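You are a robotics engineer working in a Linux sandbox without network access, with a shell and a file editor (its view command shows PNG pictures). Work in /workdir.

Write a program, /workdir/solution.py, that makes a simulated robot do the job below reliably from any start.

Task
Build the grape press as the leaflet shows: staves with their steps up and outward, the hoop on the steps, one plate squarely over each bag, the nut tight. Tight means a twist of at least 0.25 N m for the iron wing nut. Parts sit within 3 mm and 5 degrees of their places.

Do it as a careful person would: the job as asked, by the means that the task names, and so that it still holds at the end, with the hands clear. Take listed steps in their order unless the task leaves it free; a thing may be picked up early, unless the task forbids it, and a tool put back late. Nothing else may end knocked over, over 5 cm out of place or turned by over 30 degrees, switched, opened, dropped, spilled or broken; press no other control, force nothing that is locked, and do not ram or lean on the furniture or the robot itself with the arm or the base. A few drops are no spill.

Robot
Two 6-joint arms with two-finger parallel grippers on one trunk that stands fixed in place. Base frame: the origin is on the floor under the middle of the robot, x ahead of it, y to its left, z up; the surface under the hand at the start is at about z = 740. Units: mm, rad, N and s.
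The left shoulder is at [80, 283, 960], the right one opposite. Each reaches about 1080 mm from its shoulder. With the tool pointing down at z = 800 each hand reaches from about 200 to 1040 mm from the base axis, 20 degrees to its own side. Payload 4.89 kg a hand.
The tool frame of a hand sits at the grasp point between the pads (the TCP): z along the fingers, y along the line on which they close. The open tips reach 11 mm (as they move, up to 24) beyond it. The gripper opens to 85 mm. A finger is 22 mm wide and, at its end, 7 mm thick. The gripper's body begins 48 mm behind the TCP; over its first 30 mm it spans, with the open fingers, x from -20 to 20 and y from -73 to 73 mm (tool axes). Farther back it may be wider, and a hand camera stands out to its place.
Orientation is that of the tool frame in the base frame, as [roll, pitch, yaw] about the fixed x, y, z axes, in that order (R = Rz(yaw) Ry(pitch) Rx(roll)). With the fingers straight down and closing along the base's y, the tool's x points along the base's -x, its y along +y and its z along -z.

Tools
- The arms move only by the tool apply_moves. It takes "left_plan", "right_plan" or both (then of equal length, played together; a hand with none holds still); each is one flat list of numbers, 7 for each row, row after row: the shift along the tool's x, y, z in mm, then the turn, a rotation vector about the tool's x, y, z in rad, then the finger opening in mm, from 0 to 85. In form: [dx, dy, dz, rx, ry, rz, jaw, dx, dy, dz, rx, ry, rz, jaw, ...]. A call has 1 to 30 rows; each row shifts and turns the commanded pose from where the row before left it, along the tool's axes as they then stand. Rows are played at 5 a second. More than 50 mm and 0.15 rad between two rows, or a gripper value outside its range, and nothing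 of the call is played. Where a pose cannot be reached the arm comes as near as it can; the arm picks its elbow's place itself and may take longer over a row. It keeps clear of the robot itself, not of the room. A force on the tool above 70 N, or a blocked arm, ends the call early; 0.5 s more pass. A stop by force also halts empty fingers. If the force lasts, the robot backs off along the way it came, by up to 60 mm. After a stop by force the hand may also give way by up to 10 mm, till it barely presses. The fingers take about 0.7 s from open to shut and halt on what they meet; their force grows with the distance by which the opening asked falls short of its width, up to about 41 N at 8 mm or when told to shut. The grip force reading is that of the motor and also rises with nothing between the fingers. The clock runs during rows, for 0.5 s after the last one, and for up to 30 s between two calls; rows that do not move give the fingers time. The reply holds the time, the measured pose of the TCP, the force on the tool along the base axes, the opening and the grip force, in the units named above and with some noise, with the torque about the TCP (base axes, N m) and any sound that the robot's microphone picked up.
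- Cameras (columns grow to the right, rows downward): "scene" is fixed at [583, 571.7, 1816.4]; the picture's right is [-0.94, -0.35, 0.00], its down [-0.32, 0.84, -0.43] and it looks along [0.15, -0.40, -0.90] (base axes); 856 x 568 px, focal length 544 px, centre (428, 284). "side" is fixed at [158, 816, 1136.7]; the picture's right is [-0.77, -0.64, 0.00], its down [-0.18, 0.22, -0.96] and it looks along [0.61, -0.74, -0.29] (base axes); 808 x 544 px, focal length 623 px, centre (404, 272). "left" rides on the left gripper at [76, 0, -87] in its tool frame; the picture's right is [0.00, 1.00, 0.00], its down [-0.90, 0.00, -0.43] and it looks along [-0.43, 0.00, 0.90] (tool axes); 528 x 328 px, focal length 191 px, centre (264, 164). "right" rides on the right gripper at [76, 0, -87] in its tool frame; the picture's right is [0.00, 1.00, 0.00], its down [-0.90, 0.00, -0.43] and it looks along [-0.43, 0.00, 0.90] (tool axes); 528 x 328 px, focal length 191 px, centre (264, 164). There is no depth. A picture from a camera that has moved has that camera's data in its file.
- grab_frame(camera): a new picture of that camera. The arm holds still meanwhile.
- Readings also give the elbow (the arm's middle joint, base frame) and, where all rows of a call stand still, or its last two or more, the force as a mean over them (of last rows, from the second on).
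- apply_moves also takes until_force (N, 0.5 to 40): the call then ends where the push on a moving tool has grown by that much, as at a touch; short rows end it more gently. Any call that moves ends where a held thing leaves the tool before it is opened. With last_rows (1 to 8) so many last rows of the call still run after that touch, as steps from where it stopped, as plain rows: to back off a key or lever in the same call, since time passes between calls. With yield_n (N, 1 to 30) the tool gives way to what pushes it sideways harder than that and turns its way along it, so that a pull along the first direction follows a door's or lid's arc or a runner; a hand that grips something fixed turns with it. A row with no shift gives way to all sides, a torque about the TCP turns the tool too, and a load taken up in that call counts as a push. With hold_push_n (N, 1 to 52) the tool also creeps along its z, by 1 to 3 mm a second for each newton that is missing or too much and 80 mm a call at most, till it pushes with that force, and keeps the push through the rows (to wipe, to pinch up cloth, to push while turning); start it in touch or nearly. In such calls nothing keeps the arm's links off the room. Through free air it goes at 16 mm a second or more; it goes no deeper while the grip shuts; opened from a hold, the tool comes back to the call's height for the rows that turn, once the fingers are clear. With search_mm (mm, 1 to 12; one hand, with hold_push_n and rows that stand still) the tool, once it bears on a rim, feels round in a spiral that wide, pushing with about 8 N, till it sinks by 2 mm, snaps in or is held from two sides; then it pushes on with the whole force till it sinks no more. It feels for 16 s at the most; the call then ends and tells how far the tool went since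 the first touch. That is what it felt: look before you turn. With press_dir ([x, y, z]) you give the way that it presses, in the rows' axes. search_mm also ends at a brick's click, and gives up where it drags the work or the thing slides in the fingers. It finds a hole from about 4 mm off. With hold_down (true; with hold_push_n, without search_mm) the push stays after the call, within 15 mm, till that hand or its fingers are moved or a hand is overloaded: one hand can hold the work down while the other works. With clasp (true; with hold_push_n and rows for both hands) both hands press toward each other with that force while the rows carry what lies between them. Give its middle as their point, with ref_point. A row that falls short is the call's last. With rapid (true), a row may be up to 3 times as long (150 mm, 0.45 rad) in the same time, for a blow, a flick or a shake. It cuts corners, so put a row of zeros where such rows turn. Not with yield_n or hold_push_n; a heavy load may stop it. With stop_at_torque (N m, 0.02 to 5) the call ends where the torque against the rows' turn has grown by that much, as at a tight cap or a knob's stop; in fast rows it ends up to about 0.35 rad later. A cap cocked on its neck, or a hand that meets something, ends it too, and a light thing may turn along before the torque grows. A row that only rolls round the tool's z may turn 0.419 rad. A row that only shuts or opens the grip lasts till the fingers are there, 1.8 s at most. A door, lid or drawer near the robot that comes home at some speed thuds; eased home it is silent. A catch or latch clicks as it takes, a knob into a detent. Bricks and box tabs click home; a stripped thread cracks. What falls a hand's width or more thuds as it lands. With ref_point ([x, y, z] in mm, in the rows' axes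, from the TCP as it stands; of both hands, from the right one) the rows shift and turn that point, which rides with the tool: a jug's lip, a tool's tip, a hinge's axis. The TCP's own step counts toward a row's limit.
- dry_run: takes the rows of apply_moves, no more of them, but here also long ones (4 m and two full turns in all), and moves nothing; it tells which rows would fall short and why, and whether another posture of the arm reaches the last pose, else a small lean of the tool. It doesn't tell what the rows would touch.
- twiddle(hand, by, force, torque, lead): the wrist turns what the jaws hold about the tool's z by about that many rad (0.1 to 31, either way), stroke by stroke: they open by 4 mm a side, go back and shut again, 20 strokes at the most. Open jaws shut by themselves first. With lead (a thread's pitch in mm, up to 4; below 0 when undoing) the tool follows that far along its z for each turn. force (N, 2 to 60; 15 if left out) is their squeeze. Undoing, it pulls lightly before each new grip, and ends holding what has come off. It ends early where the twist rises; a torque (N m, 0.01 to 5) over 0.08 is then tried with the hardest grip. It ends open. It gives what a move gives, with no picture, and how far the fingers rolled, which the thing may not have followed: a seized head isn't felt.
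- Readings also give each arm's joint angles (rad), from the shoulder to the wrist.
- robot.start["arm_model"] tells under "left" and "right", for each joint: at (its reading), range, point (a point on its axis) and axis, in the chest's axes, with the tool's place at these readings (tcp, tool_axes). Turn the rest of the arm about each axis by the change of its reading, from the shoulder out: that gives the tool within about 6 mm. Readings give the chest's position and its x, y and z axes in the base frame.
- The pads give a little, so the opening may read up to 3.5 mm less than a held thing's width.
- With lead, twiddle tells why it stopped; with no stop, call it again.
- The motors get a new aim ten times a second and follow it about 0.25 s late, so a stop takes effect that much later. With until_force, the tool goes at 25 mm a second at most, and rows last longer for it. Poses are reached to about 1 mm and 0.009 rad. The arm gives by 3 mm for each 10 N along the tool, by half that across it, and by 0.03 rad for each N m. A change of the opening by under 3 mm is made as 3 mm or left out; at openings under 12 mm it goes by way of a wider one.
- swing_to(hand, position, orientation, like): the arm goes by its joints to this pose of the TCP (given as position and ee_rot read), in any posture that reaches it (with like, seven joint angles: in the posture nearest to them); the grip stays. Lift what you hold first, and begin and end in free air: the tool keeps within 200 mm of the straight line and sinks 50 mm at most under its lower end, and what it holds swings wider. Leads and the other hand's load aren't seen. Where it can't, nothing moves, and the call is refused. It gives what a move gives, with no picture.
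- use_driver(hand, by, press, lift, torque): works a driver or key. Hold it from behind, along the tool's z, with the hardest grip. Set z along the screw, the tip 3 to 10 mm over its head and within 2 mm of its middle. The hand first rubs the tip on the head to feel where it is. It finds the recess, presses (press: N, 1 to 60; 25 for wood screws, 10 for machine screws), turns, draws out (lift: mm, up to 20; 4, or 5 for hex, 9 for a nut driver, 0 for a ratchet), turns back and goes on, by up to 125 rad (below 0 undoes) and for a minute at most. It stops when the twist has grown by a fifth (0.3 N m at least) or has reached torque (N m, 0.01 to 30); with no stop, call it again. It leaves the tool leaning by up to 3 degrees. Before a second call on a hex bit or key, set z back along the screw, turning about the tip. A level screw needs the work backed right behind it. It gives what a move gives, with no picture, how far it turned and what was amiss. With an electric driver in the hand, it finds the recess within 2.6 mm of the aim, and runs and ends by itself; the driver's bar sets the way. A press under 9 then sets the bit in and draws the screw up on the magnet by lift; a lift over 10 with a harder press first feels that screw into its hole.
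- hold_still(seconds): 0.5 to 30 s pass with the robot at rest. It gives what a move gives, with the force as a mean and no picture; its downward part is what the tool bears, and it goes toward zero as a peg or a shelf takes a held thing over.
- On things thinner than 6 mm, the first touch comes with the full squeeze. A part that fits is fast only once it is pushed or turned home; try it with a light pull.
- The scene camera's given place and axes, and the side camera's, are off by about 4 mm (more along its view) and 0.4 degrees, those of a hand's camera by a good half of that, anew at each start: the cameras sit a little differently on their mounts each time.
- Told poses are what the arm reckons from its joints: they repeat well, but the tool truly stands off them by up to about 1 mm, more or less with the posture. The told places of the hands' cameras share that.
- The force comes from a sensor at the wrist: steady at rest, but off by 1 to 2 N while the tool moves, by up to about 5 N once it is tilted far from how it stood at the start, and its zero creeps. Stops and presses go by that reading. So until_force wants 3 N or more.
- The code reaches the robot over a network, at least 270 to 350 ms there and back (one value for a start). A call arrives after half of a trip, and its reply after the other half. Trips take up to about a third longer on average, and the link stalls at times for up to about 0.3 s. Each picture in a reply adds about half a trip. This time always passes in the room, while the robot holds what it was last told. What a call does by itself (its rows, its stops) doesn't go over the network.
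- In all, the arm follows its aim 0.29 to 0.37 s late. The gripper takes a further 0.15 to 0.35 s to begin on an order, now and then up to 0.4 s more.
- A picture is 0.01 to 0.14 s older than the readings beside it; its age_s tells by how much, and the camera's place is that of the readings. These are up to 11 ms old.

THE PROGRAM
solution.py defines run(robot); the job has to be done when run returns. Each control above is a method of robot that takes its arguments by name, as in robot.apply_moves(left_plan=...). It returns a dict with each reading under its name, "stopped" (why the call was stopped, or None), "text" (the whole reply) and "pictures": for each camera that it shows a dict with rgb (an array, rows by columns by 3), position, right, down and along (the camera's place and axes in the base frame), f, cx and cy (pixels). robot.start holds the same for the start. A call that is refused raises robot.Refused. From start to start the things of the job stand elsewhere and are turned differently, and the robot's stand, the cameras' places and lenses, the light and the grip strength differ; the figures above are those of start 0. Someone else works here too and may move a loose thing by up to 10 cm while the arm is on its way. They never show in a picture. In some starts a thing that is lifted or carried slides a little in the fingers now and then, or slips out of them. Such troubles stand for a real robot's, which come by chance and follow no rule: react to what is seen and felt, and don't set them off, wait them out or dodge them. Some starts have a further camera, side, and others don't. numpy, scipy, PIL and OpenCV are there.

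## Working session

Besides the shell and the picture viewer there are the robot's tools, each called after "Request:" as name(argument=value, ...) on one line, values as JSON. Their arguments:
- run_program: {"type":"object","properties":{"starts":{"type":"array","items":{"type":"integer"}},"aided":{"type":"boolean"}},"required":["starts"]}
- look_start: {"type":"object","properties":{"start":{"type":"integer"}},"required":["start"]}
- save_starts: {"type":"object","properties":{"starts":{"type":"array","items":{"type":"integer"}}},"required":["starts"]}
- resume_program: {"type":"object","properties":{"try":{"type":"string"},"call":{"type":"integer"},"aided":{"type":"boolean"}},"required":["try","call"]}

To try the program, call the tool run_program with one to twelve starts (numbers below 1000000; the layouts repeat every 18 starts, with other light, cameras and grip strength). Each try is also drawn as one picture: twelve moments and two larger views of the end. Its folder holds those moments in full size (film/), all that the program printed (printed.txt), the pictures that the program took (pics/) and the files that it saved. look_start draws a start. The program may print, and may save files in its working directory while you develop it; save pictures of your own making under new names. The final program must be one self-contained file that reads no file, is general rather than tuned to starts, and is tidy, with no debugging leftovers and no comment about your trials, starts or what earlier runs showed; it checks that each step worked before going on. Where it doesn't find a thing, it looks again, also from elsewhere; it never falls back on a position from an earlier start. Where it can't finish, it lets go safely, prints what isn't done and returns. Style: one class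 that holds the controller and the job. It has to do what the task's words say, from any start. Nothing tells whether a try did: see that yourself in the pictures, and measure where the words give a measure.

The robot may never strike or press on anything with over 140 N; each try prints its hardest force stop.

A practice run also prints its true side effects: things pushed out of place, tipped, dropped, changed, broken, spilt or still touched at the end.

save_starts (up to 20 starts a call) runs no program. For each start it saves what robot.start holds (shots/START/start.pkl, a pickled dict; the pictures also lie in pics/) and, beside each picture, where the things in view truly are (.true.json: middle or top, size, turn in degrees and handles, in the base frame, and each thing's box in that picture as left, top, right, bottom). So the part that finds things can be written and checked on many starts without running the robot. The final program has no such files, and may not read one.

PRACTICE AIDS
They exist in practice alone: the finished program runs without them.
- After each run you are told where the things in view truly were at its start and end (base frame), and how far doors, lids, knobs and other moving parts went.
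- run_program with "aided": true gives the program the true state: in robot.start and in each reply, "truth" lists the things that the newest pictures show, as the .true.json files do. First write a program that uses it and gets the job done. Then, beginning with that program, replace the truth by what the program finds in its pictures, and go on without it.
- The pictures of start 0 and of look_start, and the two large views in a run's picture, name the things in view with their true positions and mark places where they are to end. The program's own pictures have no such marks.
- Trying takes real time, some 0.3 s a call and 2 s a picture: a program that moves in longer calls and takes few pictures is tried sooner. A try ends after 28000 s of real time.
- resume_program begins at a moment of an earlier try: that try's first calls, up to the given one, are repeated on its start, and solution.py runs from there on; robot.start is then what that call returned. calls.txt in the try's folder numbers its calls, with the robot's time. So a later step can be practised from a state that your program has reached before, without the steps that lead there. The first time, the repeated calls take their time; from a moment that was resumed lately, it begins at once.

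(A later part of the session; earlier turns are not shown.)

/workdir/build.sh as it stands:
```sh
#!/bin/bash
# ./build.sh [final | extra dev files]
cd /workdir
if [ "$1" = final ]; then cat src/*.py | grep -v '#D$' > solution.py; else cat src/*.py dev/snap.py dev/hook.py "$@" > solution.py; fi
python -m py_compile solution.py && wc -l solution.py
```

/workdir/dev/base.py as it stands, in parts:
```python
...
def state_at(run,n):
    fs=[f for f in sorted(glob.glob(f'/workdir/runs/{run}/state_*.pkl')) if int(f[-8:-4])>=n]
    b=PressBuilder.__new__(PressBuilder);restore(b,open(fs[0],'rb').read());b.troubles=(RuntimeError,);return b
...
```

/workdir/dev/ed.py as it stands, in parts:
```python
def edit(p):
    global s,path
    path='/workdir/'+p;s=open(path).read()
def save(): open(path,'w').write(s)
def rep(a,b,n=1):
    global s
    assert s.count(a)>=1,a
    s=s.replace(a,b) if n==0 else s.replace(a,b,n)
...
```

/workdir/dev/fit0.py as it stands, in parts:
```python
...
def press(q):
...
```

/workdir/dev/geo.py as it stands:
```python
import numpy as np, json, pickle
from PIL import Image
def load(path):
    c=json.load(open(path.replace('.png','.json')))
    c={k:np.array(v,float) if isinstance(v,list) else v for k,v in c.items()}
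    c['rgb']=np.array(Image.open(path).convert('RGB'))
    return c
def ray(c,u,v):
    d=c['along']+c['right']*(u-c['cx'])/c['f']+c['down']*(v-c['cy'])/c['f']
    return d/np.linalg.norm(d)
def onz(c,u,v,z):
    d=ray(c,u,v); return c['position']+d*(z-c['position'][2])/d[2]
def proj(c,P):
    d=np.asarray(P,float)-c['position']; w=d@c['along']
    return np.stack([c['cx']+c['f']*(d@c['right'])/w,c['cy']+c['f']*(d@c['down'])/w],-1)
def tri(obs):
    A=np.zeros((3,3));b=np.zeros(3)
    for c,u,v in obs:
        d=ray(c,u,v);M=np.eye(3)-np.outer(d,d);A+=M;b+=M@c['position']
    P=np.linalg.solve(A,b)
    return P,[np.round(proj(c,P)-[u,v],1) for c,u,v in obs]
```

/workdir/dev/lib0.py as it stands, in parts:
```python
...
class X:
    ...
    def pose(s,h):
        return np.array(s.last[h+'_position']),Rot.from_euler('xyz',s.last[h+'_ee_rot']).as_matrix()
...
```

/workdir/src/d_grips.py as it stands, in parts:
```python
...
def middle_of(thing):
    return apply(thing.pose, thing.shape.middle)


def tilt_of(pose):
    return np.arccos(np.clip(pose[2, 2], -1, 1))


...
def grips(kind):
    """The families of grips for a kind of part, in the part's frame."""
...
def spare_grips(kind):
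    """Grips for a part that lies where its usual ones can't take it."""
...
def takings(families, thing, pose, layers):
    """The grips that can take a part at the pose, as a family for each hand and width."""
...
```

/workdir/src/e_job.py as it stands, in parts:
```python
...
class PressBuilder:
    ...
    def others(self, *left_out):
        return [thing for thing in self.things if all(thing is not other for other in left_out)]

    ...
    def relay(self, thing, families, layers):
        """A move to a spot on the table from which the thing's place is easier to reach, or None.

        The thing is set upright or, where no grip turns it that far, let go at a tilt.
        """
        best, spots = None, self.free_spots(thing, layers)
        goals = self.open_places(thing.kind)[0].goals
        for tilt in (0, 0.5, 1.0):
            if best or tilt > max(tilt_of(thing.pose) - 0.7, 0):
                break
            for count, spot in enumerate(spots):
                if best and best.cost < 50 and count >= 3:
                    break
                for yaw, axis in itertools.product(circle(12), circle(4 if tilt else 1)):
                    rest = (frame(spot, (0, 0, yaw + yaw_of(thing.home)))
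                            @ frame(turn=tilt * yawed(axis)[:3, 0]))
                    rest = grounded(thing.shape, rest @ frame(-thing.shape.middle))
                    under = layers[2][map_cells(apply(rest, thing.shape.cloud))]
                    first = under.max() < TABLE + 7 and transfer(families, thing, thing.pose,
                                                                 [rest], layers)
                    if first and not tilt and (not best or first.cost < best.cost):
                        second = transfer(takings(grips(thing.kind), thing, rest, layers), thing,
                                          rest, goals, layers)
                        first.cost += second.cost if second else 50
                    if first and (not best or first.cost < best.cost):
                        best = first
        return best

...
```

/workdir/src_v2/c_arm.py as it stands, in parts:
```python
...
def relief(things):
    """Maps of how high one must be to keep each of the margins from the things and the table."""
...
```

```bash
cd /workdir && cat src/b_vision.py; cat dev/x_cases.py dev/hook.py dev/snap.py dev/sum.sh
```

```text
# ---------------------------------------------------------------- pictures

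# How many pixels away an edge is looked for, round by round of a fit.
WIDE, NEAR, FINE = (9, 6, 4, 2.5, 1.5, 1.5), (6, 4, 2.5, 1.5, 1.5), (2.5, 1.5, 1.5)


def ramp(value, low, high):
    return np.clip((value - low) / (high - low), 0, 1)


def colour_maps(rgb):
    """For each colour of the scene, how much each pixel has it, from 0 to 1."""
    logs = np.log(cv2.GaussianBlur(rgb.astype(np.float32), (0, 0), 0.7) + 8)
    red, blue = logs[..., 0] - logs[..., 1], logs[..., 2] - logs[..., 1]
    light, hue, chroma = logs.mean(axis=2), np.degrees(np.arctan2(blue, red)), np.hypot(red, blue)

    def hues(low, high):
        return ramp(hue, low - 6, low + 6) * ramp(hue, high + 6, high - 6)

    dip = cv2.morphologyEx(light, cv2.MORPH_BLACKHAT, np.ones((9, 9)))
    iron = np.maximum(ramp(light, 4.45, 4.1), ramp(dip, 0.15, 0.45)) * ramp(red, 0.32, 0.14)
    return {
        "table": ramp(red, -0.1, -0.22) * ramp(np.abs(blue), 0.3, 0.2) * (1 - iron),
        "red": hues(-16, 14) * ramp(chroma, 0.3, 0.5),
        "wood": hues(-88, -42) * ramp(chroma, 0.14, 0.28),
        "bar": hues(-46, -16) * ramp(chroma, 0.2, 0.35) * ramp(light, 4.9, 4.6),
        "purple": hues(12, 100) * ramp(chroma, 0.04, 0.14),
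        "iron": iron * ramp(blue, 0.5, 0.3),
        "white": ramp(light, 4.7, 5.0) * ramp(chroma, 0.2, 0.12),
        "blue": hues(110, 150) * ramp(chroma, 0.4, 0.6),
    }


def make_view(picture):
    pose = frame(picture["position"])
    axes = np.column_stack([picture["right"], picture["down"], picture["along"]])
    pose[:3, :3] = Rotation.from_matrix(axes).as_matrix()
    rgb = np.asarray(picture["rgb"])
    return Record(pose=pose, told=pose, focal=picture["f"], hand=None, maps=colour_maps(rgb),
                  centre=np.array([picture["cx"], picture["cy"]]) - 0.5,
                  image=cv2.GaussianBlur(rgb.astype(np.float32), (0, 0), 0.5),
                  free=np.pad(np.ones(np.array(rgb.shape[:2]) - 4, np.float32), 2))


def project(view, points, camera=None):
    camera = view.pose if camera is None else camera
    seen = (points - camera[:3, 3]) @ camera[:3, :3]
    return view.centre + view.focal * seen[..., :2] / np.maximum(seen[..., 2:], 1)


def sample(image, pixels):
    """The image's values at a list or a grid of pixel positions; 0 outside of it."""
    grid = np.clip(pixels, -9, 9999).astype(np.float32).reshape(len(pixels), -1, 2)
    return cv2.remap(image, grid, None, cv2.INTER_LINEAR).reshape(pixels.shape[:-1]
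                                                                  + image.shape[2:])


def mask_out(view, mask, solids, margin):
    """Clears the pixels of the mask that these solids cover."""
    for solid in solids:
        if ((solid - view.pose[:3, 3]) @ view.pose[:3, 2]).min() > 5:
            pixels = np.clip(project(view, solid), -9999, 9999).round().astype(np.int32)
            cv2.fillConvexPoly(mask, cv2.convexHull(pixels), 0)
            cv2.polylines(mask, [cv2.convexHull(pixels)], True, 0, 2 * margin + 1)


def unexplained(view, things):
    """The view without the pixels that known things account for."""
    rest = Record(**vars(view))
    rest.free = view.free.copy()
    for thing in things:
        mask_out(view, rest.free, [apply(thing.pose, solid) for solid in thing.shape.solids], 1)
    return rest


def in_sight(eye, points, things):
    """Which points are hidden from the eye by none of the things."""
    seen = np.ones(len(points), bool)
    for thing in things:
        rays = points - eye
        middle = apply(thing.pose, thing.shape.middle) - eye
        share = np.clip(rays @ middle / (rays * rays).sum(axis=1), 0, 1)
        near = seen & (norm(rays * share[:, None] - middle, axis=1) < thing.shape.radius)
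        if near.any():
            back = inv(thing.pose)
            seen[near] = ~hides(thing.shape, apply(back, points[near]), apply(back, eye))
    return seen


def match_edges(view, thing, others, reach):
    """Pairs the thing's visible edge points with the picture's edges within reach pixels."""
    edges, pose = thing.shape.edges, thing.pose
    eye = apply(inv(pose), view.pose[:3, 3])
    rays = (eye - edges.points) / norm(eye - edges.points, axis=1, keepdims=True)
    first, second = (edges.first * rays).sum(axis=1), (edges.second * rays).sum(axis=1)
    outline = (first * second < 0) & ~edges.nook
    inner = np.where(edges.nook, np.maximum(first, second) > 0.1,
                     edges.sharp & (np.minimum(first, second) > 0.05))
    chosen = np.flatnonzero(outline | inner)
    nudged = edges.points + 0.15 * edges.out
    if len(chosen):
        chosen = chosen[sample(view.free, project(view, apply(pose, nudged[chosen]))) > 0.99]
    chosen = chosen[in_sight(view.pose[:3, 3], apply(pose, nudged[chosen]), [thing] + others)]
    outline = outline[chosen]
    outline[outline] = ~hides(thing.shape, (nudged - 300 * rays)[chosen[outline]], eye)
    if reach > 3:
        chosen, outline = chosen[outline], outline[outline]
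    if len(chosen) < 4:
        return None
    points = edges.points[chosen]
    pixels = project(view, apply(pose, points))
    along = project(view, apply(pose, points + edges.tangents[chosen])) - pixels
    length = norm(along, axis=1)
    along /= length[:, None] + 1e-9
    normals = along[:, ::-1] * (-1, 1)
    outward = project(view, apply(pose, points + edges.out[chosen])) - pixels
    normals *= np.where((outward * normals).sum(axis=1) < 0, -1, 1)[:, None]

    steps = np.arange(-reach - 1, reach + 1.01, 0.5)
    grid = pixels[:, None] + steps[:, None] * normals[:, None]
    profile = sum(sample(view.image, grid + side * along[:, None]) for side in (-0.8, 0, 0.8)) / 3
    slope = norm(profile[:, 2:] - profile[:, :-2], axis=2)
    before, here, after = slope[:, :-2], slope[:, 1:-1], slope[:, 2:]
    grid, steps = grid[:, 2:-2], steps[2:-2]
    own = np.minimum(sum(view.maps[colour] for colour in set(thing.shape.colours)), 1)
    inside, outside = (sample(np.dstack([own, view.maps["table"]]), grid + side * normals[:, None]).T
                       for side in (-1.5, 2))
    border = np.maximum(inside[0] * (1 - 0.7 * outside[0]), 0.4 * (1 - inside[1]) * outside[1])
    fitting = np.where(outline[:, None], 0.03 + border.T, 1)
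    score = (here * fitting * (here >= before) * (here > after) * np.exp(-(steps / reach) ** 2)
             * (sample(view.free, grid) > 0.99))
    best = np.arange(len(points)), score.argmax(axis=1)
    bend = np.minimum(before[best] - 2 * here[best] + after[best], -1e-6)
    offsets = steps[best[1]] + 0.5 * np.clip(0.5 * (before[best] - after[best]) / bend, -1, 1)
    strength = ramp(here[best], 3, 18) * (score[best] > 0) * ramp(fitting[best], 0.03, 0.25)
    cover = np.minimum(1, length * 2)
    return Record(view=view, thing=thing, points=points, normals=normals, cover=cover,
                  targets=pixels + offsets[:, None] * normals, weights=strength * np.sqrt(cover),
                  outline=outline, hit=(np.abs(offsets) < 1) & (strength > 0.2))


def misfit(match, pose, camera=None):
    pixels = project(match.view, apply(pose, match.points), camera)
    return ((pixels - match.targets) * match.normals).sum(axis=1) * match.weights


def robust_solve(residuals, values, scale):
    """Values, expected to be about 1 at most, that bring most residuals within the scale."""
    here, unit = residuals(values), np.eye(len(values))
    slopes = np.column_stack([residuals(values + 0.01 * way) - here for way in unit]) / 0.01
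    change = np.zeros(len(values))
    for _ in range(8):
        weighted = slopes.T / (1 + ((here + slopes @ change) / scale) ** 2)
        change = -np.linalg.solve(weighted @ slopes + unit, weighted @ here + values)
    return values + change


def fit_pose(views, group, others, play, axes=None, reaches=WIDE):
    """Moves a rigid group of things onto their edges in the views, and rates the fit.

    play says how far they may be off, as shifts and turns of the frame axes. The rating
    holds the share of the outline and of all edges that the pictures confirm.
    """
    if axes is None:
        axes = frame(apply(group[0].pose, group[0].shape.middle))
    play = np.array(play, float)
    loose = np.flatnonzero(play)
    starts = {id(thing): inv(axes) @ thing.pose for thing in group}

    def moved(values):
        change = np.zeros(6)
        change[loose] = values * play[loose]
        return axes @ frame(change[:3], change[3:])

    def residuals(values):
        pose = moved(values)
        return np.concatenate([misfit(m, pose @ starts[id(m.thing)]) for m in matches])

    values = np.zeros(len(loose))
    for reach in reaches:
        matches = [match_edges(view, thing, others + [t for t in group if t is not thing], reach)
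                   for view in views for thing in group]
        matches = [match for match in matches if match]
        if not matches:
            return Record(share=0.0, merit=0.0, seen=0.0)
        if len(loose):
            values = robust_solve(residuals, values, reach / 3.5)
        for thing in group:
            thing.pose = moved(values) @ starts[id(thing)]
    cover, outline, hit = (np.concatenate([getattr(match, name) for match in matches])
                           for name in ("cover", "outline", "hit"))
    return Record(share=cover @ (hit & outline) / (cover @ outline + 15),
                  merit=cover @ hit / (cover.sum() + 15), seen=cover @ outline)


def best_fit(views, group, others, tries, axes=None):
    """Fits the group in several tries of (first move, play, reaches, bonus); keeps the best."""
    before, fits = [thing.pose for thing in group], []
    for move, play, reaches, bonus in tries:
        for thing, pose in zip(group, before):
            thing.pose = move @ pose
        fits.append(fit_pose(views, group, others, play, axes, reaches))
        fits[-1].merit += bonus
        fits[-1].poses = [thing.pose for thing in group]
    best = max(fits, key=lambda fit: fit.merit)
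    for thing, pose in zip(group, best.poses):
        thing.pose = pose
    best.fits = fits  #D
    return best


def search(views, shape, rest, heights, low, high, yaws, count=1, cell=3.0):
    """The likeliest poses of a shape lying as in rest, as (score, pose), best first.

    Level cuts through the shape must show its colour from all sides, and their
    surroundings must not.
    """
    xs, ys = (np.arange(a, b, cell) for a, b in zip(low, high))
    half = int(norm(apply(rest, shape.cloud)[:, :2], axis=1).max() / cell) + 6
    span = np.arange(-half, half + 1) * cell
    layers = []
    for height in heights:
        cut = depths(shape, apply(inv(rest), box(span, span, [height])))
        colour = shape.colours[np.bincount(cut.argmin(axis=1)[cut.min(axis=1) < 0]).argmax()]
        inside = (cut.min(axis=1) < 1).reshape(len(span), -1).astype(np.uint8)
        away = cv2.distanceTransform(1 - inside, cv2.DIST_L2, 3) * cell
        around = (away > 4) & (away < 14)
        kernel = (inside / inside.sum() - around / around.sum()).astype(np.float32)
        points = box(xs, ys, [TABLE + height]).reshape(len(xs), len(ys), 3)
        votes, weights = 0, 0.3
        for view in views:
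            pixels = project(view, points)
            weight = (sample(view.free, pixels) * view.focal
                      / norm(points - view.pose[:3, 3], axis=2))
            votes = votes + weight * sample(view.maps[colour] - view.maps["table"], pixels)
            weights = weights + weight
        layers.append((np.maximum(votes / weights, -0.2).astype(np.float32), kernel))
    scores = np.zeros((len(yaws), len(xs), len(ys)), np.float32)
    for (index, yaw), (evidence, kernel) in itertools.product(enumerate(yaws), layers):
        spin = cv2.getRotationMatrix2D((half, half), np.degrees(yaw), 1)
        scores[index] += cv2.filter2D(evidence, -1, cv2.warpAffine(kernel, spin, kernel.shape),
                                      borderType=cv2.BORDER_CONSTANT) / len(layers)
    best, turns, found = scores.max(axis=0), scores.argmax(axis=0), []
    for _ in range(count):
        i, j = np.unravel_index(best.argmax(), best.shape)
        pose = frame((xs[i], ys[j], TABLE), (0, 0, yaws[turns[i, j]]))
        found.append((float(best[i, j]), pose @ rest))
        best[np.hypot(*np.meshgrid(xs - xs[i], ys - ys[j], indexing="ij"))
             < min(shape.radius, 150)] = -1
    return found


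def surprise(view, colours, things):
    """How deep the known things lie in each pixel, and how much it speaks for another thing
    of these colours: it counts against it where they are missing, and not at all where a
    known thing has them.
    """
    depth = np.full((len(colours) + 1, view.free.size), 1e4, np.float32)
    for thing in things:
        points = apply(thing.pose, thing.shape.cloud)
        away = ((points - view.pose[:3, 3]) @ view.pose[:3, 2]).astype(np.float32)
        x, y = project(view, points).round().astype(int).T
        shown = (away > 5) & (x >= 0) & (y >= 0) & (y < len(view.free)) & (x < len(view.free.T))
        for layer, colour in zip(depth, (*colours, None)):
            if colour in (None, *thing.shape.colours) or thing.kind == "leaflet":
                np.minimum.at(layer, (y * len(view.free.T) + x)[shown], away[shown])
    *coloured, front = (cv2.erode(layer.reshape(view.free.shape), np.ones((size, size)))
                        for layer, size in zip(depth, [5] * len(colours) + [3]))
    present = np.minimum(sum(view.maps[colour] for colour in colours), 1)
    news = sum(view.maps[colour] * (layer > np.minimum(front + 15, 9e3))
               for colour, layer in zip(colours, coloured))
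    return front, np.minimum(news, 1) + present - 1


def hunt(views, shape, things, low, high, cell, count=14):
    """The likeliest poses of a shape that lies anyhow in a box, as (score, pose), best first."""
    ticks = [np.arange(a, b, cell, np.float32) for a, b in zip(low, high)]
    grid = np.stack(np.meshgrid(*ticks, indexing="ij"), axis=-1)
    points, votes, weights = grid.reshape(len(grid), -1, 3), 0, 0.7
    for view in views:
        front, news = surprise(view, sorted(set(shape.colours)), things)
        away = (points - view.pose[:3, 3]) @ view.pose[:3, 2]
        front, news, free = sample(np.dstack([front, news, view.free]), project(view, points)).T
        weight = free.T * (away < front.T + 4) * np.minimum(1, 2 * view.focal / np.abs(away))
        votes, weights = votes + weight * news.T, weights + weight
    volume = np.pad((votes / weights).reshape(grid.shape[:3]), 1, constant_values=-1)

    def cells(places):
        index = ((places - np.float32(low)) / cell + 1.5).astype(np.int32)
        return tuple(np.clip(index[..., i], 0, volume.shape[i] - 1) for i in range(3))

    for thing in things:
        volume[cells(apply(thing.pose, thing.shape.cloud))] = -0.5
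    chance = np.random.default_rng(0)
    odds = np.maximum(volume[1:-1, 1:-1, 1:-1].ravel() - 0.15, 1e-3).astype(float) ** 3
    cloud = chance.permutation(shape.cloud - shape.middle).astype(np.float32)
    total = 60000
    lying = Rotation.create_group("O")[chance.integers(24, size=total)]
    turns = (Rotation.from_rotvec(chance.normal(size=(total, 3)) * chance.random((total, 1)) ** 2)
             * Rotation.from_euler("z", chance.uniform(-PI, PI, (total, 1))) * lying)
    middles = (grid.reshape(-1, 3)[chance.choice(len(odds), total, p=odds / odds.sum())]
               - turns.apply(cloud[chance.integers(len(cloud), size=total)]))

    def merit(turns, middles, size):
        spread = cloud[:size] @ turns.as_matrix().transpose(0, 2, 1).astype(np.float32)
        return volume[cells(spread + middles[:, None].astype(np.float32))].mean(axis=1)

    for keep, size, step in ((3000, 40, 7), (1200, 100, 4), (500, 250, 2.5), (300, 400, 1.2)):
        scores = merit(turns, middles, size)
        best = np.argsort(-scores)[:keep]
        quats, middles, scores = turns[best].as_quat(), middles[best], scores[best]
        for _ in range(25):
            nudge = chance.normal(size=(2, keep, 3)) * chance.random((2, keep, 1)) * step
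            turns = Rotation.from_rotvec(nudge[0] * 2 / shape.radius) * Rotation.from_quat(quats)
            tried = merit(turns, middles + nudge[1], size)
            better = tried > scores
            quats[better], scores[better] = turns[better].as_quat(), tried[better]
            middles[better] += nudge[1][better]
        turns = Rotation.from_quat(quats)
    found = []
    for index in np.argsort(-scores):
        pose = frame(middles[index], turns[int(index)].as_rotvec()) @ frame(-shape.middle)
        if len(found) < count and all(
                (depths(shape, apply(inv(other) @ pose, shape.cloud[::29])).min(axis=1) > 3).mean()
                > 0.03 for _, other in found):
            found.append((float(scores[index]), pose))
    return found


def calibrate(views, things):
    """Finds how a camera sits off its told place, from views of a fixed group of things."""
    play = np.array([3, 3, 3, 0.006, 0.006, 0.006, 20, 20, 0.2])
    starts = [thing.pose for thing in things]

    def unpacked(values):
        values = values * play
        shift = starts[0] @ frame((*values[6:8], 0), (0, 0, values[8])) @ inv(starts[0])
        return frame(values[:3], values[3:6]), shift

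    def residuals(values):
        error, shift = unpacked(values)
        return np.concatenate([misfit(match, shift @ start, match.view.told @ error)
                               for match, start in matches])

    values = np.zeros(9)
    for reach in (10, 6, 3.5, 2, 1.5, 1.5):
        matches = [(match_edges(view, thing, [t for t in things if t is not thing], reach), start)
                   for view in views for thing, start in zip(things, starts)]
        matches = [(match, start) for match, start in matches if match]
        values = robust_solve(residuals, values, reach / 3.5)
        error, shift = unpacked(values)
        for view in views:
            view.pose = view.told @ error
        for thing, start in zip(things, starts):
            thing.pose = shift @ start
    return error

# ---- many injected slips, to collect cases for the recovery
def dev_run(robot):
    b=PressBuilder(robot);rng=np.random.default_rng(int(abs(robot.start['left_position'][0])*10+_time.time())%100000)
    play,seat,line=b.play,b.seat,b.line
    def my_seat():
        t=b.load.thing;h=b.load.hand
        if rng.random()<DROP[t.kind] and getattr(t,'drops',0)<1:
            rows=[];b.play=lambda h,p,**o:rows.extend(p);aim=dict(b.aim);res=b.resume;b.resume=lambda h:None
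            try: b.travel(h,lifted(b.load.goal,b.load.rise)@inv(b.load.offset))
            finally: b.play=play;b.resume=res;b.aim=aim
            k=max(1,int(len(rows)*rng.uniform(0.02,1.0)));t.drops=1
            play(h,rows[:k-1]);load,b.load=b.load,None;b.jaw[h]=min(load.width+8,85);play(h,rows[k-1:k]*1);b.jaw[h]=0;play(h,[b.aim[h]])
            t.pose=b.tool(h)@load.offset;b.load=load
            print('The dev drop',t.kind,f'{k}/{len(rows)} at',(middle_of(t)-b.press.pose[:3,3]).round())
            b.check_load('left the tool')
        if t.kind=='hoop' and rng.random()<DROOP and not hasattr(t,'drooped'):
            t.drooped=1
            def my_line(hand,goal,speed=20.0,**o):
                if speed==30:
                    a=rng.uniform(0.15,0.4);p=frame((0,0,finger_tip(5)-8))
                    d=min([p@frame(turn=(0,s*a,0))@inv(p) for s in (1,-1)],key=lambda d:(goal@d@b.load.offset)[2,3])
                    print('The dev droop',round(np.degrees(a)));b.line=lambda hand,goal,speed=20.0,**o:line(hand,goal@d,speed,**o)
                    line(hand,b.aim[hand]@d);b.load.offset=inv(d)@b.load.offset
                    return b.line(hand,goal,speed,**o)
                return line(hand,goal,speed,**o)
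            b.line=my_line
            try: return seat()
            finally: b.line=line
        return seat()
    b.seat=my_seat
    b.build()
    if TEST_NUT and not b.open_places(*ORDER): test_nut(b)
DROP=dict(bag=0.7,stave=0.4,hoop=0.4,plate=0.6,block=0.6,nut=0.6);DROOP=0.7
def test_nut(b):
    nut=[t for t in b.things if t.kind=='nut'][0];grip=pointing_down((0,0,7+finger_tip(32)),PI/2)
    over=pointing_down(b.press.pose[:3,3]+(0,0,250));h=max(HANDS,key=lambda h:joints_for(h,[over])[0][0,2])
    tool=min([nut.pose@yawed(a)@grip for a in (0,PI)],key=lambda t:abs(joints_for(h,[t])[0][0,5]))
    b.jaw[h]=42;b.travel(h,lifted(tool,38));b.line(h,tool,until_force=6);z=b.reading[h+'_wrist_torque'][2];b.set_jaw(h,0);o=[]
    for i in range(8): b.play(h,[b.aim[h]@yawed(0.012)]);o.append(round(b.reading[h+'_wrist_torque'][2]-z,2))
    print('The nut test forward',o)
    b.set_jaw(h,42);b.line(h,lifted(b.aim[h],50));b.park(h)
TEST_NUT=1

# ---- dev hook
import pickle as _pk, time as _time, traceback as _tb
np.set_printoptions(precision=2,suppress=True,linewidth=200)
class _Spy:
    def __init__(s,r):
        s.r=r;s.start=r.start;s.Refused=r.Refused;s.n=0;s.log=[];s.owner=None;s.t0=_time.time()
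        s.keep('start',{},r.start)
    def keep(s,name,kw,o):
        d={k:v for k,v in o.items() if k!='pictures'}
        d['pictures']={c:{k:v for k,v in p.items() if k!='rgb'} for c,p in o.get('pictures',{}).items()}
        s.log.append((name,kw,d))
    def __getattr__(s,name):
        f=getattr(s.r,name)
        def g(**kw):
            s.n+=1
            try: o=f(**kw)
            except s.Refused as e:
                print(f'#{s.n} REFUSED {name} {e}');s.log.append((name,kw,str(e)));raise
            s.keep(name,kw,o)
            if name!='grab_frame' and name!='dry_run':
                h='left' if 'left_plan' in kw or kw.get('hand')=='left' else 'right'
                n=len(kw.get(h+'_plan',[]))//7;opt={k:v for k,v in kw.items() if 'plan' not in k}
                extra=[l for l in o['text'].splitlines() if (l.split(':')[0] not in s.start or l.startswith('sound')) and 'joints allow' not in l]
                print(f"#{s.n} t{o['t']:.0f} {h[0]} n{n}",np.array(o[h+'_position']).round(1),'F',o[h+'_force'],'w',o[h+'_gripper_width'],o[h+'_grasp_force'],opt or '',o['stopped'] or '',' | '.join(extra)[:260])
            else: print(f'#{s.n} {name}',kw.get('camera',''))
            return o
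        return g
_choose=PressBuilder.choose
def _snap_choose(self,place):
    n=self.robot.n;open(f'state_{n:04d}.pkl','wb').write(snapshot(self));print('==== STEP',place.kind,'after call',n)
    return _choose(self,place)
PressBuilder.choose=_snap_choose
_look=PressBuilder.look
def _snap_look(self,camera):
    if self.table is not None: open(f'look_{self.robot.n+1:04d}.pkl','wb').write(snapshot(self))
    return _look(self,camera)
PressBuilder.look=_snap_look
_locate=PressBuilder.locate
def _say_locate(self,thing):
    print('==== LOCATE',thing.kind,'after call',self.robot.n);return _locate(self,thing)
PressBuilder.locate=_say_locate
_run=run
def run(robot):
    spy=_Spy(robot)
    try: (globals().get('dev_run') or _run)(spy)
    except Exception: _tb.print_exc(file=__import__('sys').stdout)
    finally:
        _pk.dump(spy.log,open('log.pkl','wb'))
        print('real time',round(_time.time()-spy.t0),'cpu',round(_time.process_time()))
        print(' '*2500)

import pickle as _pk, io as _io
KINDS_=('press','spindle','stave','rack','bag','hoop','plate','block','nut','leaflet','jug')
def snapshot(b):
    ids={id(model(k)):k for k in KINDS_}
    class P(_pk.Pickler):
        def persistent_id(s,o): return ids.get(id(o))
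    f=_io.BytesIO();d={k:v for k,v in vars(b).items() if k not in('robot','troubles') and not callable(v)}
    d['reading']={k:v for k,v in d['reading'].items() if k!='pictures'}
    P(f).dump(d);return f.getvalue()
def restore(b,data):
    class U(_pk.Unpickler):
        def persistent_load(s,k): return model(k)
    vars(b).update(U(_io.BytesIO(data)).load())
    for t in b.things:
        for k,v in dict(home=t.pose,place=None,lost=False,astray=False).items(): vars(t).setdefault(k,v)
    vars(b).setdefault('arm_error',dict.fromkeys(HANDS,np.eye(4)));vars(b).setdefault('chance',np.random.default_rng(0));vars(b).setdefault('shaken',False)
    if not vars(b).get('places'): b.places=[Record(kind=k,goals=[b.press.pose@g for g in gs]) for k in ORDER for gs in places(k)]
#!/bin/bash
# short account of the tries of a batch
for d in /workdir/runs/$1*; do echo "== $(basename $d): $(grep -c '^MOVE' $d/printed.txt) moves, $(grep -o '^#[0-9]* t[0-9]*' $d/printed.txt | tail -1), $(grep '^real time' $d/printed.txt)"
awk '/^#[0-9]/{n=$1} /^Trying|^locate|Trouble|Error|^Not|^The |^Stopped/{print "   " n, substr($0,1,170)}' $d/printed.txt | head -${2:-14}; grep '^twist' $d/printed.txt | tail -1 | cut -c1-12 | tr '\n' ' '; grep '^nut' $d/printed.txt | tail -1; done
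```

```bash
cd /workdir && sed -n 400,432p src/e_job.py; cat dev/base.py dev/ed.py dev/mkres.py; ls runs | tail -30
```

```text
                    first = under.max() < TABLE + 7 and transfer(families, thing, thing.pose,
                                                                 [rest], layers)
                    if first and not tilt and (not best or first.cost < best.cost):
                        second = transfer(takings(grips(thing.kind), thing, rest, layers), thing,
                                          rest, goals, layers)
                        first.cost += second.cost if second else 50
                    if first and (not best or first.cost < best.cost):
                        best = first
        return best

    def choose(self, place):
        """The next move towards filling a place: parts that are in its way come off first."""
        later = ORDER[ORDER.index(place.kind) + 1:]
        in_way = [thing for thing in self.things if thing.kind in later and thing.pose[2, 3] > TABLE + FLOOR
                  and norm((middle_of(thing) - self.press.pose[:3, 3])[:2]) < 110]
        loose = [thing for thing in self.things if thing.kind == place.kind and not thing.place]
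        loose.sort(key=lambda thing: (not thing.astray, gap(thing.pose, place.goals[0])[0]))
        if in_way:
            loose = [max(in_way, key=lambda thing: middle_of(thing)[2])]
            loose[0].place = None
        for batch in [[thing] for thing in loose if thing.astray] or [loose]:
            moves = []
            for thing in () if in_way else batch:
                if len(moves) < 3 and tilt_of(thing.pose) < 0.35:
                    layers = relief(self.others(thing))
                    move = transfer(takings(grips(thing.kind), thing, thing.pose, layers), thing,
                                    thing.pose, place.goals, layers)
                    if move:
                        move.final = True
                        moves.append(move)
            if moves:
                return min(moves, key=lambda move: move.cost)
            for thing in batch:
import pickle,sys,time,json,glob,os
exec(''.join(open(f).read() for f in sorted(glob.glob('/workdir/src/*.py'))))
np.set_printoptions(precision=2,suppress=True,linewidth=200)
sys.path.insert(0,'/workdir/dev')
from eng import sheet
from geo import load
def tool_of(d,h): return frame(d[h+'_position'],Rotation.from_euler('xyz',d[h+'_ee_rot']).as_rotvec())
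def start(s): return pickle.load(open(f'/workdir/shots/{s}/start.pkl','rb'))
def overlay(v,things,scale=3,crop=None,rot=True,others=()):
    im=cv2.resize(np.clip(v.image,0,255).astype(np.uint8),None,fx=scale,fy=scale,interpolation=cv2.INTER_CUBIC);allp=[]
    for t in things:
        m=match_edges(v,t,[o for o in list(things)+list(others) if o is not t],1.5)
        if not m: continue
        px=project(v,apply(t.pose,m.points));allp.append(px)
        for q,h,o in zip(px,m.hit,m.outline):
            cv2.circle(im,tuple(int(round(x*16)) for x in (q+.5)*scale-.5),14,((0,255,0) if o else (0,255,255)) if h else (255,0,255) if o else (255,255,0),-1,cv2.LINE_AA,4)
    if crop is True and allp:
        a=np.vstack(allp);crop=[*np.maximum(a.min(0)-12,0),*(a.max(0)+12)]
    if crop and crop is not True: im=im[int(crop[1]*scale):int(crop[3]*scale),int(crop[0]*scale):int(crop[2]*scale)]
    return im[::-1,::-1] if rot else im
class LazyPic(dict):
    def __missing__(s,k):
        if k!='rgb': raise KeyError(k)
        return cv2.imread(s['file'])[...,::-1].copy()
def load_log(run):
    L=pickle.load(open(f'/workdir/runs/{run}/log.pkl','rb'))
    files={}
    for f in sorted(glob.glob(f'/workdir/runs/{run}/pics/*.png'),key=lambda f:int(os.path.basename(f).split('_')[0])):
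        files.setdefault(os.path.basename(f)[:-4].split('_')[1],[]).append((f,np.array(json.load(open(f[:-3]+'json'))['position'])))
    for name,kw,d in L:
        if isinstance(d,str): continue
        for c,p in d['pictures'].items():
            k=[i for i,(f,pos) in enumerate(files[c]) if np.abs(pos-p['position']).max()<0.06]
            if k: d['pictures'][c]=LazyPic(p,file=files[c].pop(k[0])[0])
    return L
class Replay:
    class Refused(Exception): pass
    def __init__(s,run,at=0):
        s.L=load_log(run);s.start=s.L[0][2];s.n=at
    def __getattr__(s,name):
        def g(**kw):
            s.n+=1
            assert s.L[s.n][0]==name,(s.n,s.L[s.n][0],name)
            return s.L[s.n][2]
        return g
def views_of(run,b=None):
    r=Replay(run);b=b or PressBuilder(r);vs=[]
    for n,(name,kw,d) in enumerate(r.L):
        if isinstance(d,str): continue
        b.reading.update(d)
        for c,p in d['pictures'].items():
            v=b.view_of(c,p);v.n=n;v.rgb=p['rgb'];vs.append(v)
    return b,vs
def truth(s):
    return json.load(open(glob.glob(f'/workdir/shots/{s%18}/pics/*scene.true.json')[0]))
def world(run):
    f=f'/workdir/dev/cache_{run}.pkl'
    r=Replay(run);b=PressBuilder(r)
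    if os.path.exists(f): restore(b,pickle.load(open(f,'rb')));return b
    pics=[(n,kw['camera']) for n,(name,kw,d) in enumerate(r.L) if name=='grab_frame']
    def look(c):
        n,cc=pics.pop(0);assert cc==c;b.reading.update(r.L[n-1][2]);return b.view_of(c,r.L[n][2]['pictures'][c])
    b.travel=lambda *a:None;b.look=look;b.survey();del b.travel,b.look
    pickle.dump(snapshot(b),open(f,'wb'));return b
exec(open('/workdir/dev/snap.py').read())
_L={}
def at_look(run,n):
    "controller state just before look call n, and that view"
    if run not in _L: _L.clear();_L[run]=Replay(run)
    r=_L[run];b=PressBuilder.__new__(PressBuilder);restore(b,open(f'/workdir/runs/{run}/look_{n:04d}.pkl','rb').read())
    name,kw,d=r.L[n];assert name=='grab_frame';c=kw['camera'];v=b.view_of(c,d['pictures'][c]);v.rgb=d['pictures'][c]['rgb'];return b,v
def locate_case(run,n):
    "state and the views of the locate whose last look is the last one up to call n"
    txt=open(f'/workdir/runs/{run}/printed.txt').read()
    first=max(int(l.split()[-1]) for l in txt.splitlines() if l.startswith('==== LOCATE') and int(l.split()[-1])<n)
    fs=[int(f[-8:-4]) for f in sorted(glob.glob(f'/workdir/runs/{run}/look_*.pkl'))];fs=[k for k in fs if first<k<=n][-4:]
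    vs=[]
    for k in fs: b,v=at_look(run,k);vs.append(v)
    t=max([t for t in b.things if t.lost],key=lambda t:ORDER.index(t.kind))
    return b,t,vs
def state_at(run,n):
    fs=[f for f in sorted(glob.glob(f'/workdir/runs/{run}/state_*.pkl')) if int(f[-8:-4])>=n]
    b=PressBuilder.__new__(PressBuilder);restore(b,open(fs[0],'rb').read());b.troubles=(RuntimeError,);return b
def show(vs,things,at,others=(),size=55,sc=3.6):
    ims=[]
    for v in vs:
        c=project(v,np.array([at],float))[0];c=np.clip(c,size,np.array([528,328])-size)
        ims.append(overlay(v,things,sc,(c[0]-size,c[1]-size,c[0]+size,c[1]+size),rot=False,others=others))
    return ims
def pic_of(run,name):
    f=f'/workdir/runs/{run}/pics/{name}';p=json.load(open(f+'.json'));p['rgb']=cv2.imread(f+'.png')[...,::-1].copy();return p
def bare_view(run,name,width):
    "view of a hand camera from the picture files alone"
    hand=name.split('_')[1];v=make_view(pic_of(run,name));v.camera=hand
    mount=frame((76,0,-87));mount[:3,:3]=np.column_stack([(0,1,0),(-np.cos(0.4445),0,-np.sin(0.4445)),(-np.sin(0.4445),0,np.cos(0.4445))])
    v.tool=v.told@inv(mount);mask_out(v,v.free,[apply(v.tool,s) for s in gripper(width).solids[:12]],4);return v
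def from_pics(run):
    "controller after the survey, from picture files alone; b.pic(name,width) gives a view"
    names=[os.path.basename(f)[:-4] for f in sorted(glob.glob(f'/workdir/runs/{run}/pics/*.png'),key=lambda f:int(os.path.basename(f).split('_')[0]))]
    st=dict(pictures={n[4:]:pic_of(run,n) for n in names if n[:3]=='000'})
    def put(d,h,tool,w): d[h+'_position']=tool[:3,3];d[h+'_ee_rot']=Rotation.from_matrix(tool[:3,:3]).as_euler('xyz');d[h+'_gripper_width']=w
    for h in HANDS: put(st,h,bare_view(run,'000_'+h,85).tool,85)
    b=PressBuilder(Record(start=st,Refused=KeyError));todo=[n for n in names if n[:3]!='000']
    def pic(name,w=85):
        c=name.split('_')[1]
        for h in HANDS: put(b.reading,h,bare_view(run,name,85).tool if h==c else pointing_down((430,480*SIDE[h],TABLE+370)),w if h==c else 85)
        return b.view_of(c,pic_of(run,name))
    f=f'/workdir/dev/pcache_{run}.pkl'
    if os.path.exists(f): restore(b,pickle.load(open(f,'rb')))
    else:
        b.travel=lambda *a:None;b.look=lambda c:pic(todo.pop(0));b.survey();del b.travel,b.look;pickle.dump(snapshot(b),open(f,'wb'))
    b.pic=pic;return b
def fill(b,*kinds):
    for p in b.open_places(*kinds):
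        t=[t for t in b.things if t.kind==p.kind and not t.place][0];t.place=p;t.pose=p.goals[0];t.rack=None

def edit(p):
    global s,path
    path='/workdir/'+p;s=open(path).read()
def save(): open(path,'w').write(s)
def rep(a,b,n=1):
    global s
    assert s.count(a)>=1,a
    s=s.replace(a,b) if n==0 else s.replace(a,b,n)
def between(a,b,new):
    global s
    i=s.index(a);j=s.index(b,i);s=s[:i]+new+s[j:]
# mkres.py statefile  -> dev/res.py with the state embedded
import sys,base64,zlib
d=base64.b64encode(zlib.compress(open(sys.argv[1],'rb').read())).decode()
open('/workdir/dev/res.py','w').write(f'''
def resumed(robot):
    import base64,zlib
    b=PressBuilder.__new__(PressBuilder);restore(b,zlib.decompress(base64.b64decode("{d}")));b.robot=robot
    b.reading.update({{k:v for k,v in robot.start.items() if k!='pictures'}});return b
''')
print(len(d))
008_start6
008_start9
009_start0
009_start2
010_start0
011_start0
011_start16
011_start2
011_start9
012_start16
012_start2
013_start16
014_start16
015_start16
016_start3
016_start4
016_start7
016_start8
017_start10
017_start12
017_start14
017_start15
018_start18
018_start19
018_start20
018_start35
019_start10
019_start12
019_start14
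019_start15
```

```bash
cd /workdir && cat > dev/t1.py <<'E'
exec(open('/workdir/dev/base.py').read())
b=state_at('019_start10',50)
for t in b.things:
    if t.kind=='bag': print(t.kind,t.astray,t.lost,t.place is not None,middle_of(t)-b.press.pose[:3,3],t.pose[:3,:3],np.degrees(tilt_of(t.pose)))
t=[t for t in b.things if t.kind=='bag' and t.astray and not t.place][0]
layers=relief(b.others(t))
fam=takings(grips(t.kind)+spare_grips(t.kind),t,t.pose,layers)
for f in fam:
    print(f.hand,f.width,len(f.poses))
    z=(t.pose@f.poses)[:,:3,2];zz=f.poses[:,:3,2]
    print(np.unique(np.hstack([z,zz,f.poses[:,:3,1]]).round(1),axis=0))
t0=time.time();m=b.relay(t,fam,layers);print(m,time.time()-t0)
E
python dev/t1.py
```

```text
bag False False False [-126.16  314.39   25.  ] [[-0.95 -0.31  0.  ]
 [ 0.31 -0.95  0.  ]
 [ 0.    0.    1.  ]] 8.537736462515939e-07
bag True False False [  69.56 -186.09   26.66] [[-0.19 -0.57 -0.8 ]
 [ 0.44 -0.78  0.45]
 [-0.88 -0.27  0.4 ]] 66.5803919747823
right 50 63
[[-0.4 -0.  -0.9  0.9  0.5 -0.   0.   0.   1. ]
 [-0.3  0.2 -0.9  1.   0.3 -0.  -0.  -0.  -1. ]
 [-0.3  0.2 -0.9  1.   0.3 -0.   0.   0.   1. ]
 [-0.2  0.4 -0.9  1.   0.  -0.  -0.  -0.  -1. ]
 [-0.2  0.4 -0.9  1.  -0.   0.   0.   0.   1. ]
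 [-0.   0.6 -0.8  1.  -0.3 -0.  -0.  -0.  -1. ]
 [-0.   0.6 -0.8  1.  -0.3  0.   0.   0.   1. ]
 [ 0.1  0.8 -0.6  0.9 -0.5  0.  -0.  -0.  -1. ]
 [ 0.1  0.8 -0.6  0.9 -0.5  0.   0.   0.   1. ]]
None 0.0563511848449707
```

```bash
cd /workdir && python - <<'E'
exec(open('dev/ed.py').read())
edit('src/e_job.py')
rep("""            if best or tilt > max(tilt_of(thing.pose) - 0.7, 0):
                break
""","""            if best:
                break
""")
save()
E
cat >> dev/t1.py <<'E'
if m: print(m.goal[:3,:3], (m.goal@m.grip)[:3])
E
python dev/t1.py | tail -14
```

```text
       [  -0.36,   -0.92,    0.11, -140.4 ],
       [  -0.3 ,    0.  ,   -0.96,  910.4 ],
       [   0.  ,    0.  ,    0.  ,    1.  ]]))], drops=1), goal=array([[  -0.11,   -0.99,   -0.06,  915.72],
       [   0.87,   -0.13,    0.48, -156.79],
       [  -0.48,    0.  ,    0.88,  767.93],
       [   0.  ,    0.  ,    0.  ,    1.  ]]), rise=32.0, grip=array([[ 0.  ,  0.  ,  1.  , 15.14],
       [ 1.  ,  0.  , -0.  ,  0.  ],
       [-0.  ,  1.  ,  0.  , 25.  ],
       [ 0.  ,  0.  ,  0.  ,  1.  ]]), cost=np.float64(3.55958943741907), final=False) 0.3059659004211426
[[-0.11 -0.99 -0.06]
 [ 0.87 -0.13  0.48]
 [-0.48  0.    0.88]] [[  -0.99   -0.06   -0.11  912.42]
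 [  -0.13    0.48    0.87 -131.74]
 [  -0.      0.88   -0.48  782.61]]
```

```bash
cd /workdir && sed -i 's/^DROP=.*/DROP=dict(bag=0,stave=0,hoop=0.0,plate=0.6,block=0.6,nut=0.6);DROOP=1.0/' dev/x_cases.py && ./build.sh dev/x_cases.py
```

```text
1818 solution.py
```

Request:
run_program(starts=[1,5,6,17])

```text
start 1: the program ran to its end; ended at 1417 s after 529 calls; force stops 0; side effects: none; picture: runs/020_start1/film.png
truly, at the start (base frame, mm): stave middle [765.0, 281.0, 796.0], turned 158.0 degrees; stave middle [808.0, 264.0, 796.0], turned 158.0 degrees; stave middle [851.0, 246.0, 796.0], turned 158.0 degrees; stave middle [893.0, 229.0, 796.0], turned 158.0 degrees; stave middle [936.0, 212.0, 796.0], turned 158.0 degrees; stave middle [979.0, 195.0, 796.0], turned 158.0 degrees; stave middle [642.0, -48.0, 796.0], turned -179.0 degrees; stave middle [688.0, -47.0, 796.0], turned -179.0 degrees; stave middle [734.0, -46.0, 796.0], turned -179.0 degrees; stave middle [780.0, -45.0, 796.0], turned -179.0 degrees; stave middle [826.0, -44.0, 796.0], turned -179.0 degrees; stave middle [872.0, -43.0, 796.0], turned -179.0 degrees; iron hoop middle [851.0, 476.0, 748.0], turned -111.0 degrees; grape bag middle [668.0, 212.0, 765.0], turned -82.0 degrees; half plate middle [771.0, -223.0, 759.0], turned -89.0 degrees; grape bag middle [641.0, -194.0, 765.0], turned -92.0 degrees
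truly, at the end (base frame, mm): stave middle [854.0, 154.0, 835.0], turned 45.0 degrees; stave middle [873.0, 120.0, 835.0], turned 15.0 degrees; stave middle [820.0, 174.0, 835.0], turned 75.0 degrees; stave middle [874.0, 80.0, 835.0], turned -15.0 degrees; stave middle [727.0, 80.0, 835.0], turned -165.0 degrees; stave middle [727.0, 120.0, 835.0], turned 165.0 degrees; stave middle [746.0, 46.0, 835.0], turned -135.0 degrees; stave middle [746.0, 154.0, 835.0], turned 135.0 degrees; stave middle [781.0, 26.0, 835.0], turned -105.0 degrees; stave middle [854.0, 46.0, 835.0], turned -45.0 degrees; stave middle [820.0, 27.0, 835.0], turned -75.0 degrees; stave middle [780.0, 174.0, 835.0], turned 105.0 degrees; iron hoop middle [800.0, 481.0, 748.0], turned 120.0 degrees; grape bag middle [840.0, 100.0, 810.0], turned -90.0 degrees; half plate middle [771.0, -223.0, 759.0], turned -89.0 degrees; grape bag middle [760.0, 100.0, 810.0], turned 89.0 degrees

start 5: the program ran to its end; ended at 1425 s after 562 calls; force stops 0; side effects: none; picture: runs/020_start5/film.png
truly, at the start (base frame, mm): stave middle [497.0, 153.0, 796.0], turned -180.0 degrees; stave middle [543.0, 153.0, 796.0], turned -180.0 degrees; stave middle [589.0, 153.0, 796.0], turned -180.0 degrees; stave middle [635.0, 153.0, 796.0], turned -180.0 degrees; stave middle [681.0, 154.0, 796.0], turned -180.0 degrees; stave middle [727.0, 154.0, 796.0], turned -180.0 degrees; stave middle [518.0, -167.0, 796.0], turned -168.0 degrees; stave middle [563.0, -158.0, 796.0], turned -168.0 degrees; stave middle [608.0, -148.0, 796.0], turned -168.0 degrees; stave middle [653.0, -138.0, 796.0], turned -168.0 degrees; stave middle [698.0, -128.0, 796.0], turned -168.0 degrees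; stave middle [742.0, -118.0, 796.0], turned -168.0 degrees; iron hoop middle [702.0, 343.0, 748.0], turned 1.0 degrees; grape bag middle [840.0, 34.0, 765.0], turned 60.0 degrees; half plate middle [605.0, -316.0, 759.0], turned -91.0 degrees; grape bag middle [522.0, -306.0, 765.0], turned -79.0 degrees
truly, at the end (base frame, mm): stave middle [631.0, 74.0, 835.0], turned 105.0 degrees; stave middle [577.0, -20.0, 835.0], turned -165.0 degrees; stave middle [576.0, 19.0, 835.0], turned 165.0 degrees; stave middle [670.0, 74.0, 835.0], turned 75.0 degrees; stave middle [704.0, 53.0, 835.0], turned 45.0 degrees; stave middle [724.0, 20.0, 835.0], turned 15.0 degrees; stave middle [630.0, -74.0, 835.0], turned -105.0 degrees; stave middle [596.0, -54.0, 835.0], turned -135.0 degrees; stave middle [596.0, 54.0, 835.0], turned 135.0 degrees; stave middle [670.0, -74.0, 835.0], turned -75.0 degrees; stave middle [704.0, -54.0, 835.0], turned -46.0 degrees; stave middle [724.0, -20.0, 835.0], turned -15.0 degrees; iron hoop middle [650.0, 1.0, 871.0], turned -90.0 degrees; grape bag middle [690.0, 0.0, 810.0], turned -90.0 degrees; half plate middle [617.0, 0.0, 854.0], turned 91.0 degrees; grape bag middle [610.0, 0.0, 810.0], turned 90.0 degrees

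start 6: the program ran to its end; ended at 1273 s after 480 calls; force stops 0; side effects: none; picture: runs/020_start6/film.png
truly, at the start (base frame, mm): stave middle [608.0, 226.0, 796.0], turned 179.0 degrees; stave middle [654.0, 226.0, 796.0], turned 179.0 degrees; stave middle [700.0, 225.0, 796.0], turned 179.0 degrees; stave middle [746.0, 224.0, 796.0], turned 179.0 degrees; stave middle [792.0, 223.0, 796.0], turned 179.0 degrees; stave middle [838.0, 222.0, 796.0], turned 179.0 degrees; stave middle [576.0, -143.0, 796.0], turned 176.0 degrees; stave middle [622.0, -145.0, 796.0], turned 176.0 degrees; stave middle [668.0, -148.0, 796.0], turned 176.0 degrees; stave middle [714.0, -151.0, 796.0], turned 176.0 degrees; stave middle [760.0, -154.0, 796.0], turned 176.0 degrees; stave middle [805.0, -157.0, 796.0], turned 176.0 degrees; iron hoop middle [712.0, 458.0, 748.0], turned -152.0 degrees; grape bag middle [527.0, 362.0, 765.0], turned -75.0 degrees; half plate middle [565.0, -300.0, 759.0], turned 37.0 degrees; grape bag middle [800.0, -44.0, 765.0], turned 144.0 degrees
truly, at the end (base frame, mm): stave middle [670.0, 124.0, 835.0], turned 75.0 degrees; stave middle [576.0, 30.0, 835.0], turned -165.0 degrees; stave middle [577.0, 69.0, 835.0], turned 165.0 degrees; stave middle [704.0, 104.0, 835.0], turned 45.0 degrees; stave middle [724.0, 70.0, 835.0], turned 15.0 degrees; stave middle [630.0, 124.0, 835.0], turned 105.0 degrees; stave middle [670.0, -24.0, 835.0], turned -75.0 degrees; stave middle [596.0, -4.0, 835.0], turned -135.0 degrees; stave middle [596.0, 104.0, 835.0], turned 135.0 degrees; stave middle [704.0, -4.0, 835.0], turned -45.0 degrees; stave middle [724.0, 30.0, 835.0], turned -15.0 degrees; stave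 middle [630.0, -24.0, 835.0], turned -105.0 degrees; iron hoop middle [714.0, 452.0, 748.0], turned 120.0 degrees; grape bag middle [690.0, 51.0, 810.0], turned -90.0 degrees; half plate middle [565.0, -300.0, 759.0], turned 37.0 degrees; grape bag middle [610.0, 52.0, 810.0], turned 91.0 degrees

start 17: the program ran to its end; ended at 1650 s after 603 calls; force stops 0; side effects: none; picture: runs/020_start17/film.png
truly, at the start (base frame, mm): stave middle [551.0, 227.0, 796.0], turned 180.0 degrees; stave middle [597.0, 226.0, 796.0], turned 180.0 degrees; stave middle [643.0, 226.0, 796.0], turned 180.0 degrees; stave middle [689.0, 226.0, 796.0], turned 180.0 degrees; stave middle [735.0, 225.0, 796.0], turned 180.0 degrees; stave middle [781.0, 225.0, 796.0], turned 180.0 degrees; stave middle [568.0, -118.0, 796.0], turned 175.0 degrees; stave middle [614.0, -122.0, 796.0], turned 175.0 degrees; stave middle [660.0, -126.0, 796.0], turned 175.0 degrees; stave middle [706.0, -131.0, 796.0], turned 175.0 degrees; stave middle [752.0, -135.0, 796.0], turned 175.0 degrees; stave middle [797.0, -139.0, 796.0], turned 175.0 degrees; iron hoop middle [727.0, 418.0, 748.0], turned -11.0 degrees; grape bag middle [539.0, 432.0, 765.0], turned 62.0 degrees; half plate middle [701.0, -263.0, 759.0], turned -94.0 degrees; grape bag middle [541.0, -254.0, 765.0], turned -91.0 degrees
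truly, at the end (base frame, mm): stave middle [680.0, 123.0, 835.0], turned 105.0 degrees; stave middle [626.0, 30.0, 835.0], turned -165.0 degrees; stave middle [627.0, 69.0, 835.0], turned 165.0 degrees; stave middle [720.0, 123.0, 835.0], turned 75.0 degrees; stave middle [754.0, 104.0, 835.0], turned 45.0 degrees; stave middle [773.0, 69.0, 835.0], turned 15.0 degrees; stave middle [680.0, -24.0, 835.0], turned -105.0 degrees; stave middle [646.0, -4.0, 835.0], turned -135.0 degrees; stave middle [646.0, 104.0, 835.0], turned 135.0 degrees; stave middle [720.0, -24.0, 835.0], turned -75.0 degrees; stave middle [754.0, -4.0, 835.0], turned -45.0 degrees; stave middle [773.0, 30.0, 835.0], turned -15.0 degrees; iron hoop middle [700.0, 49.0, 871.0], turned -90.0 degrees; grape bag middle [660.0, 50.0, 810.0], turned 90.0 degrees; half plate middle [734.0, 50.0, 854.0], turned -90.0 degrees; grape bag middle [740.0, 51.0, 810.0], turned -90.0 degrees
```

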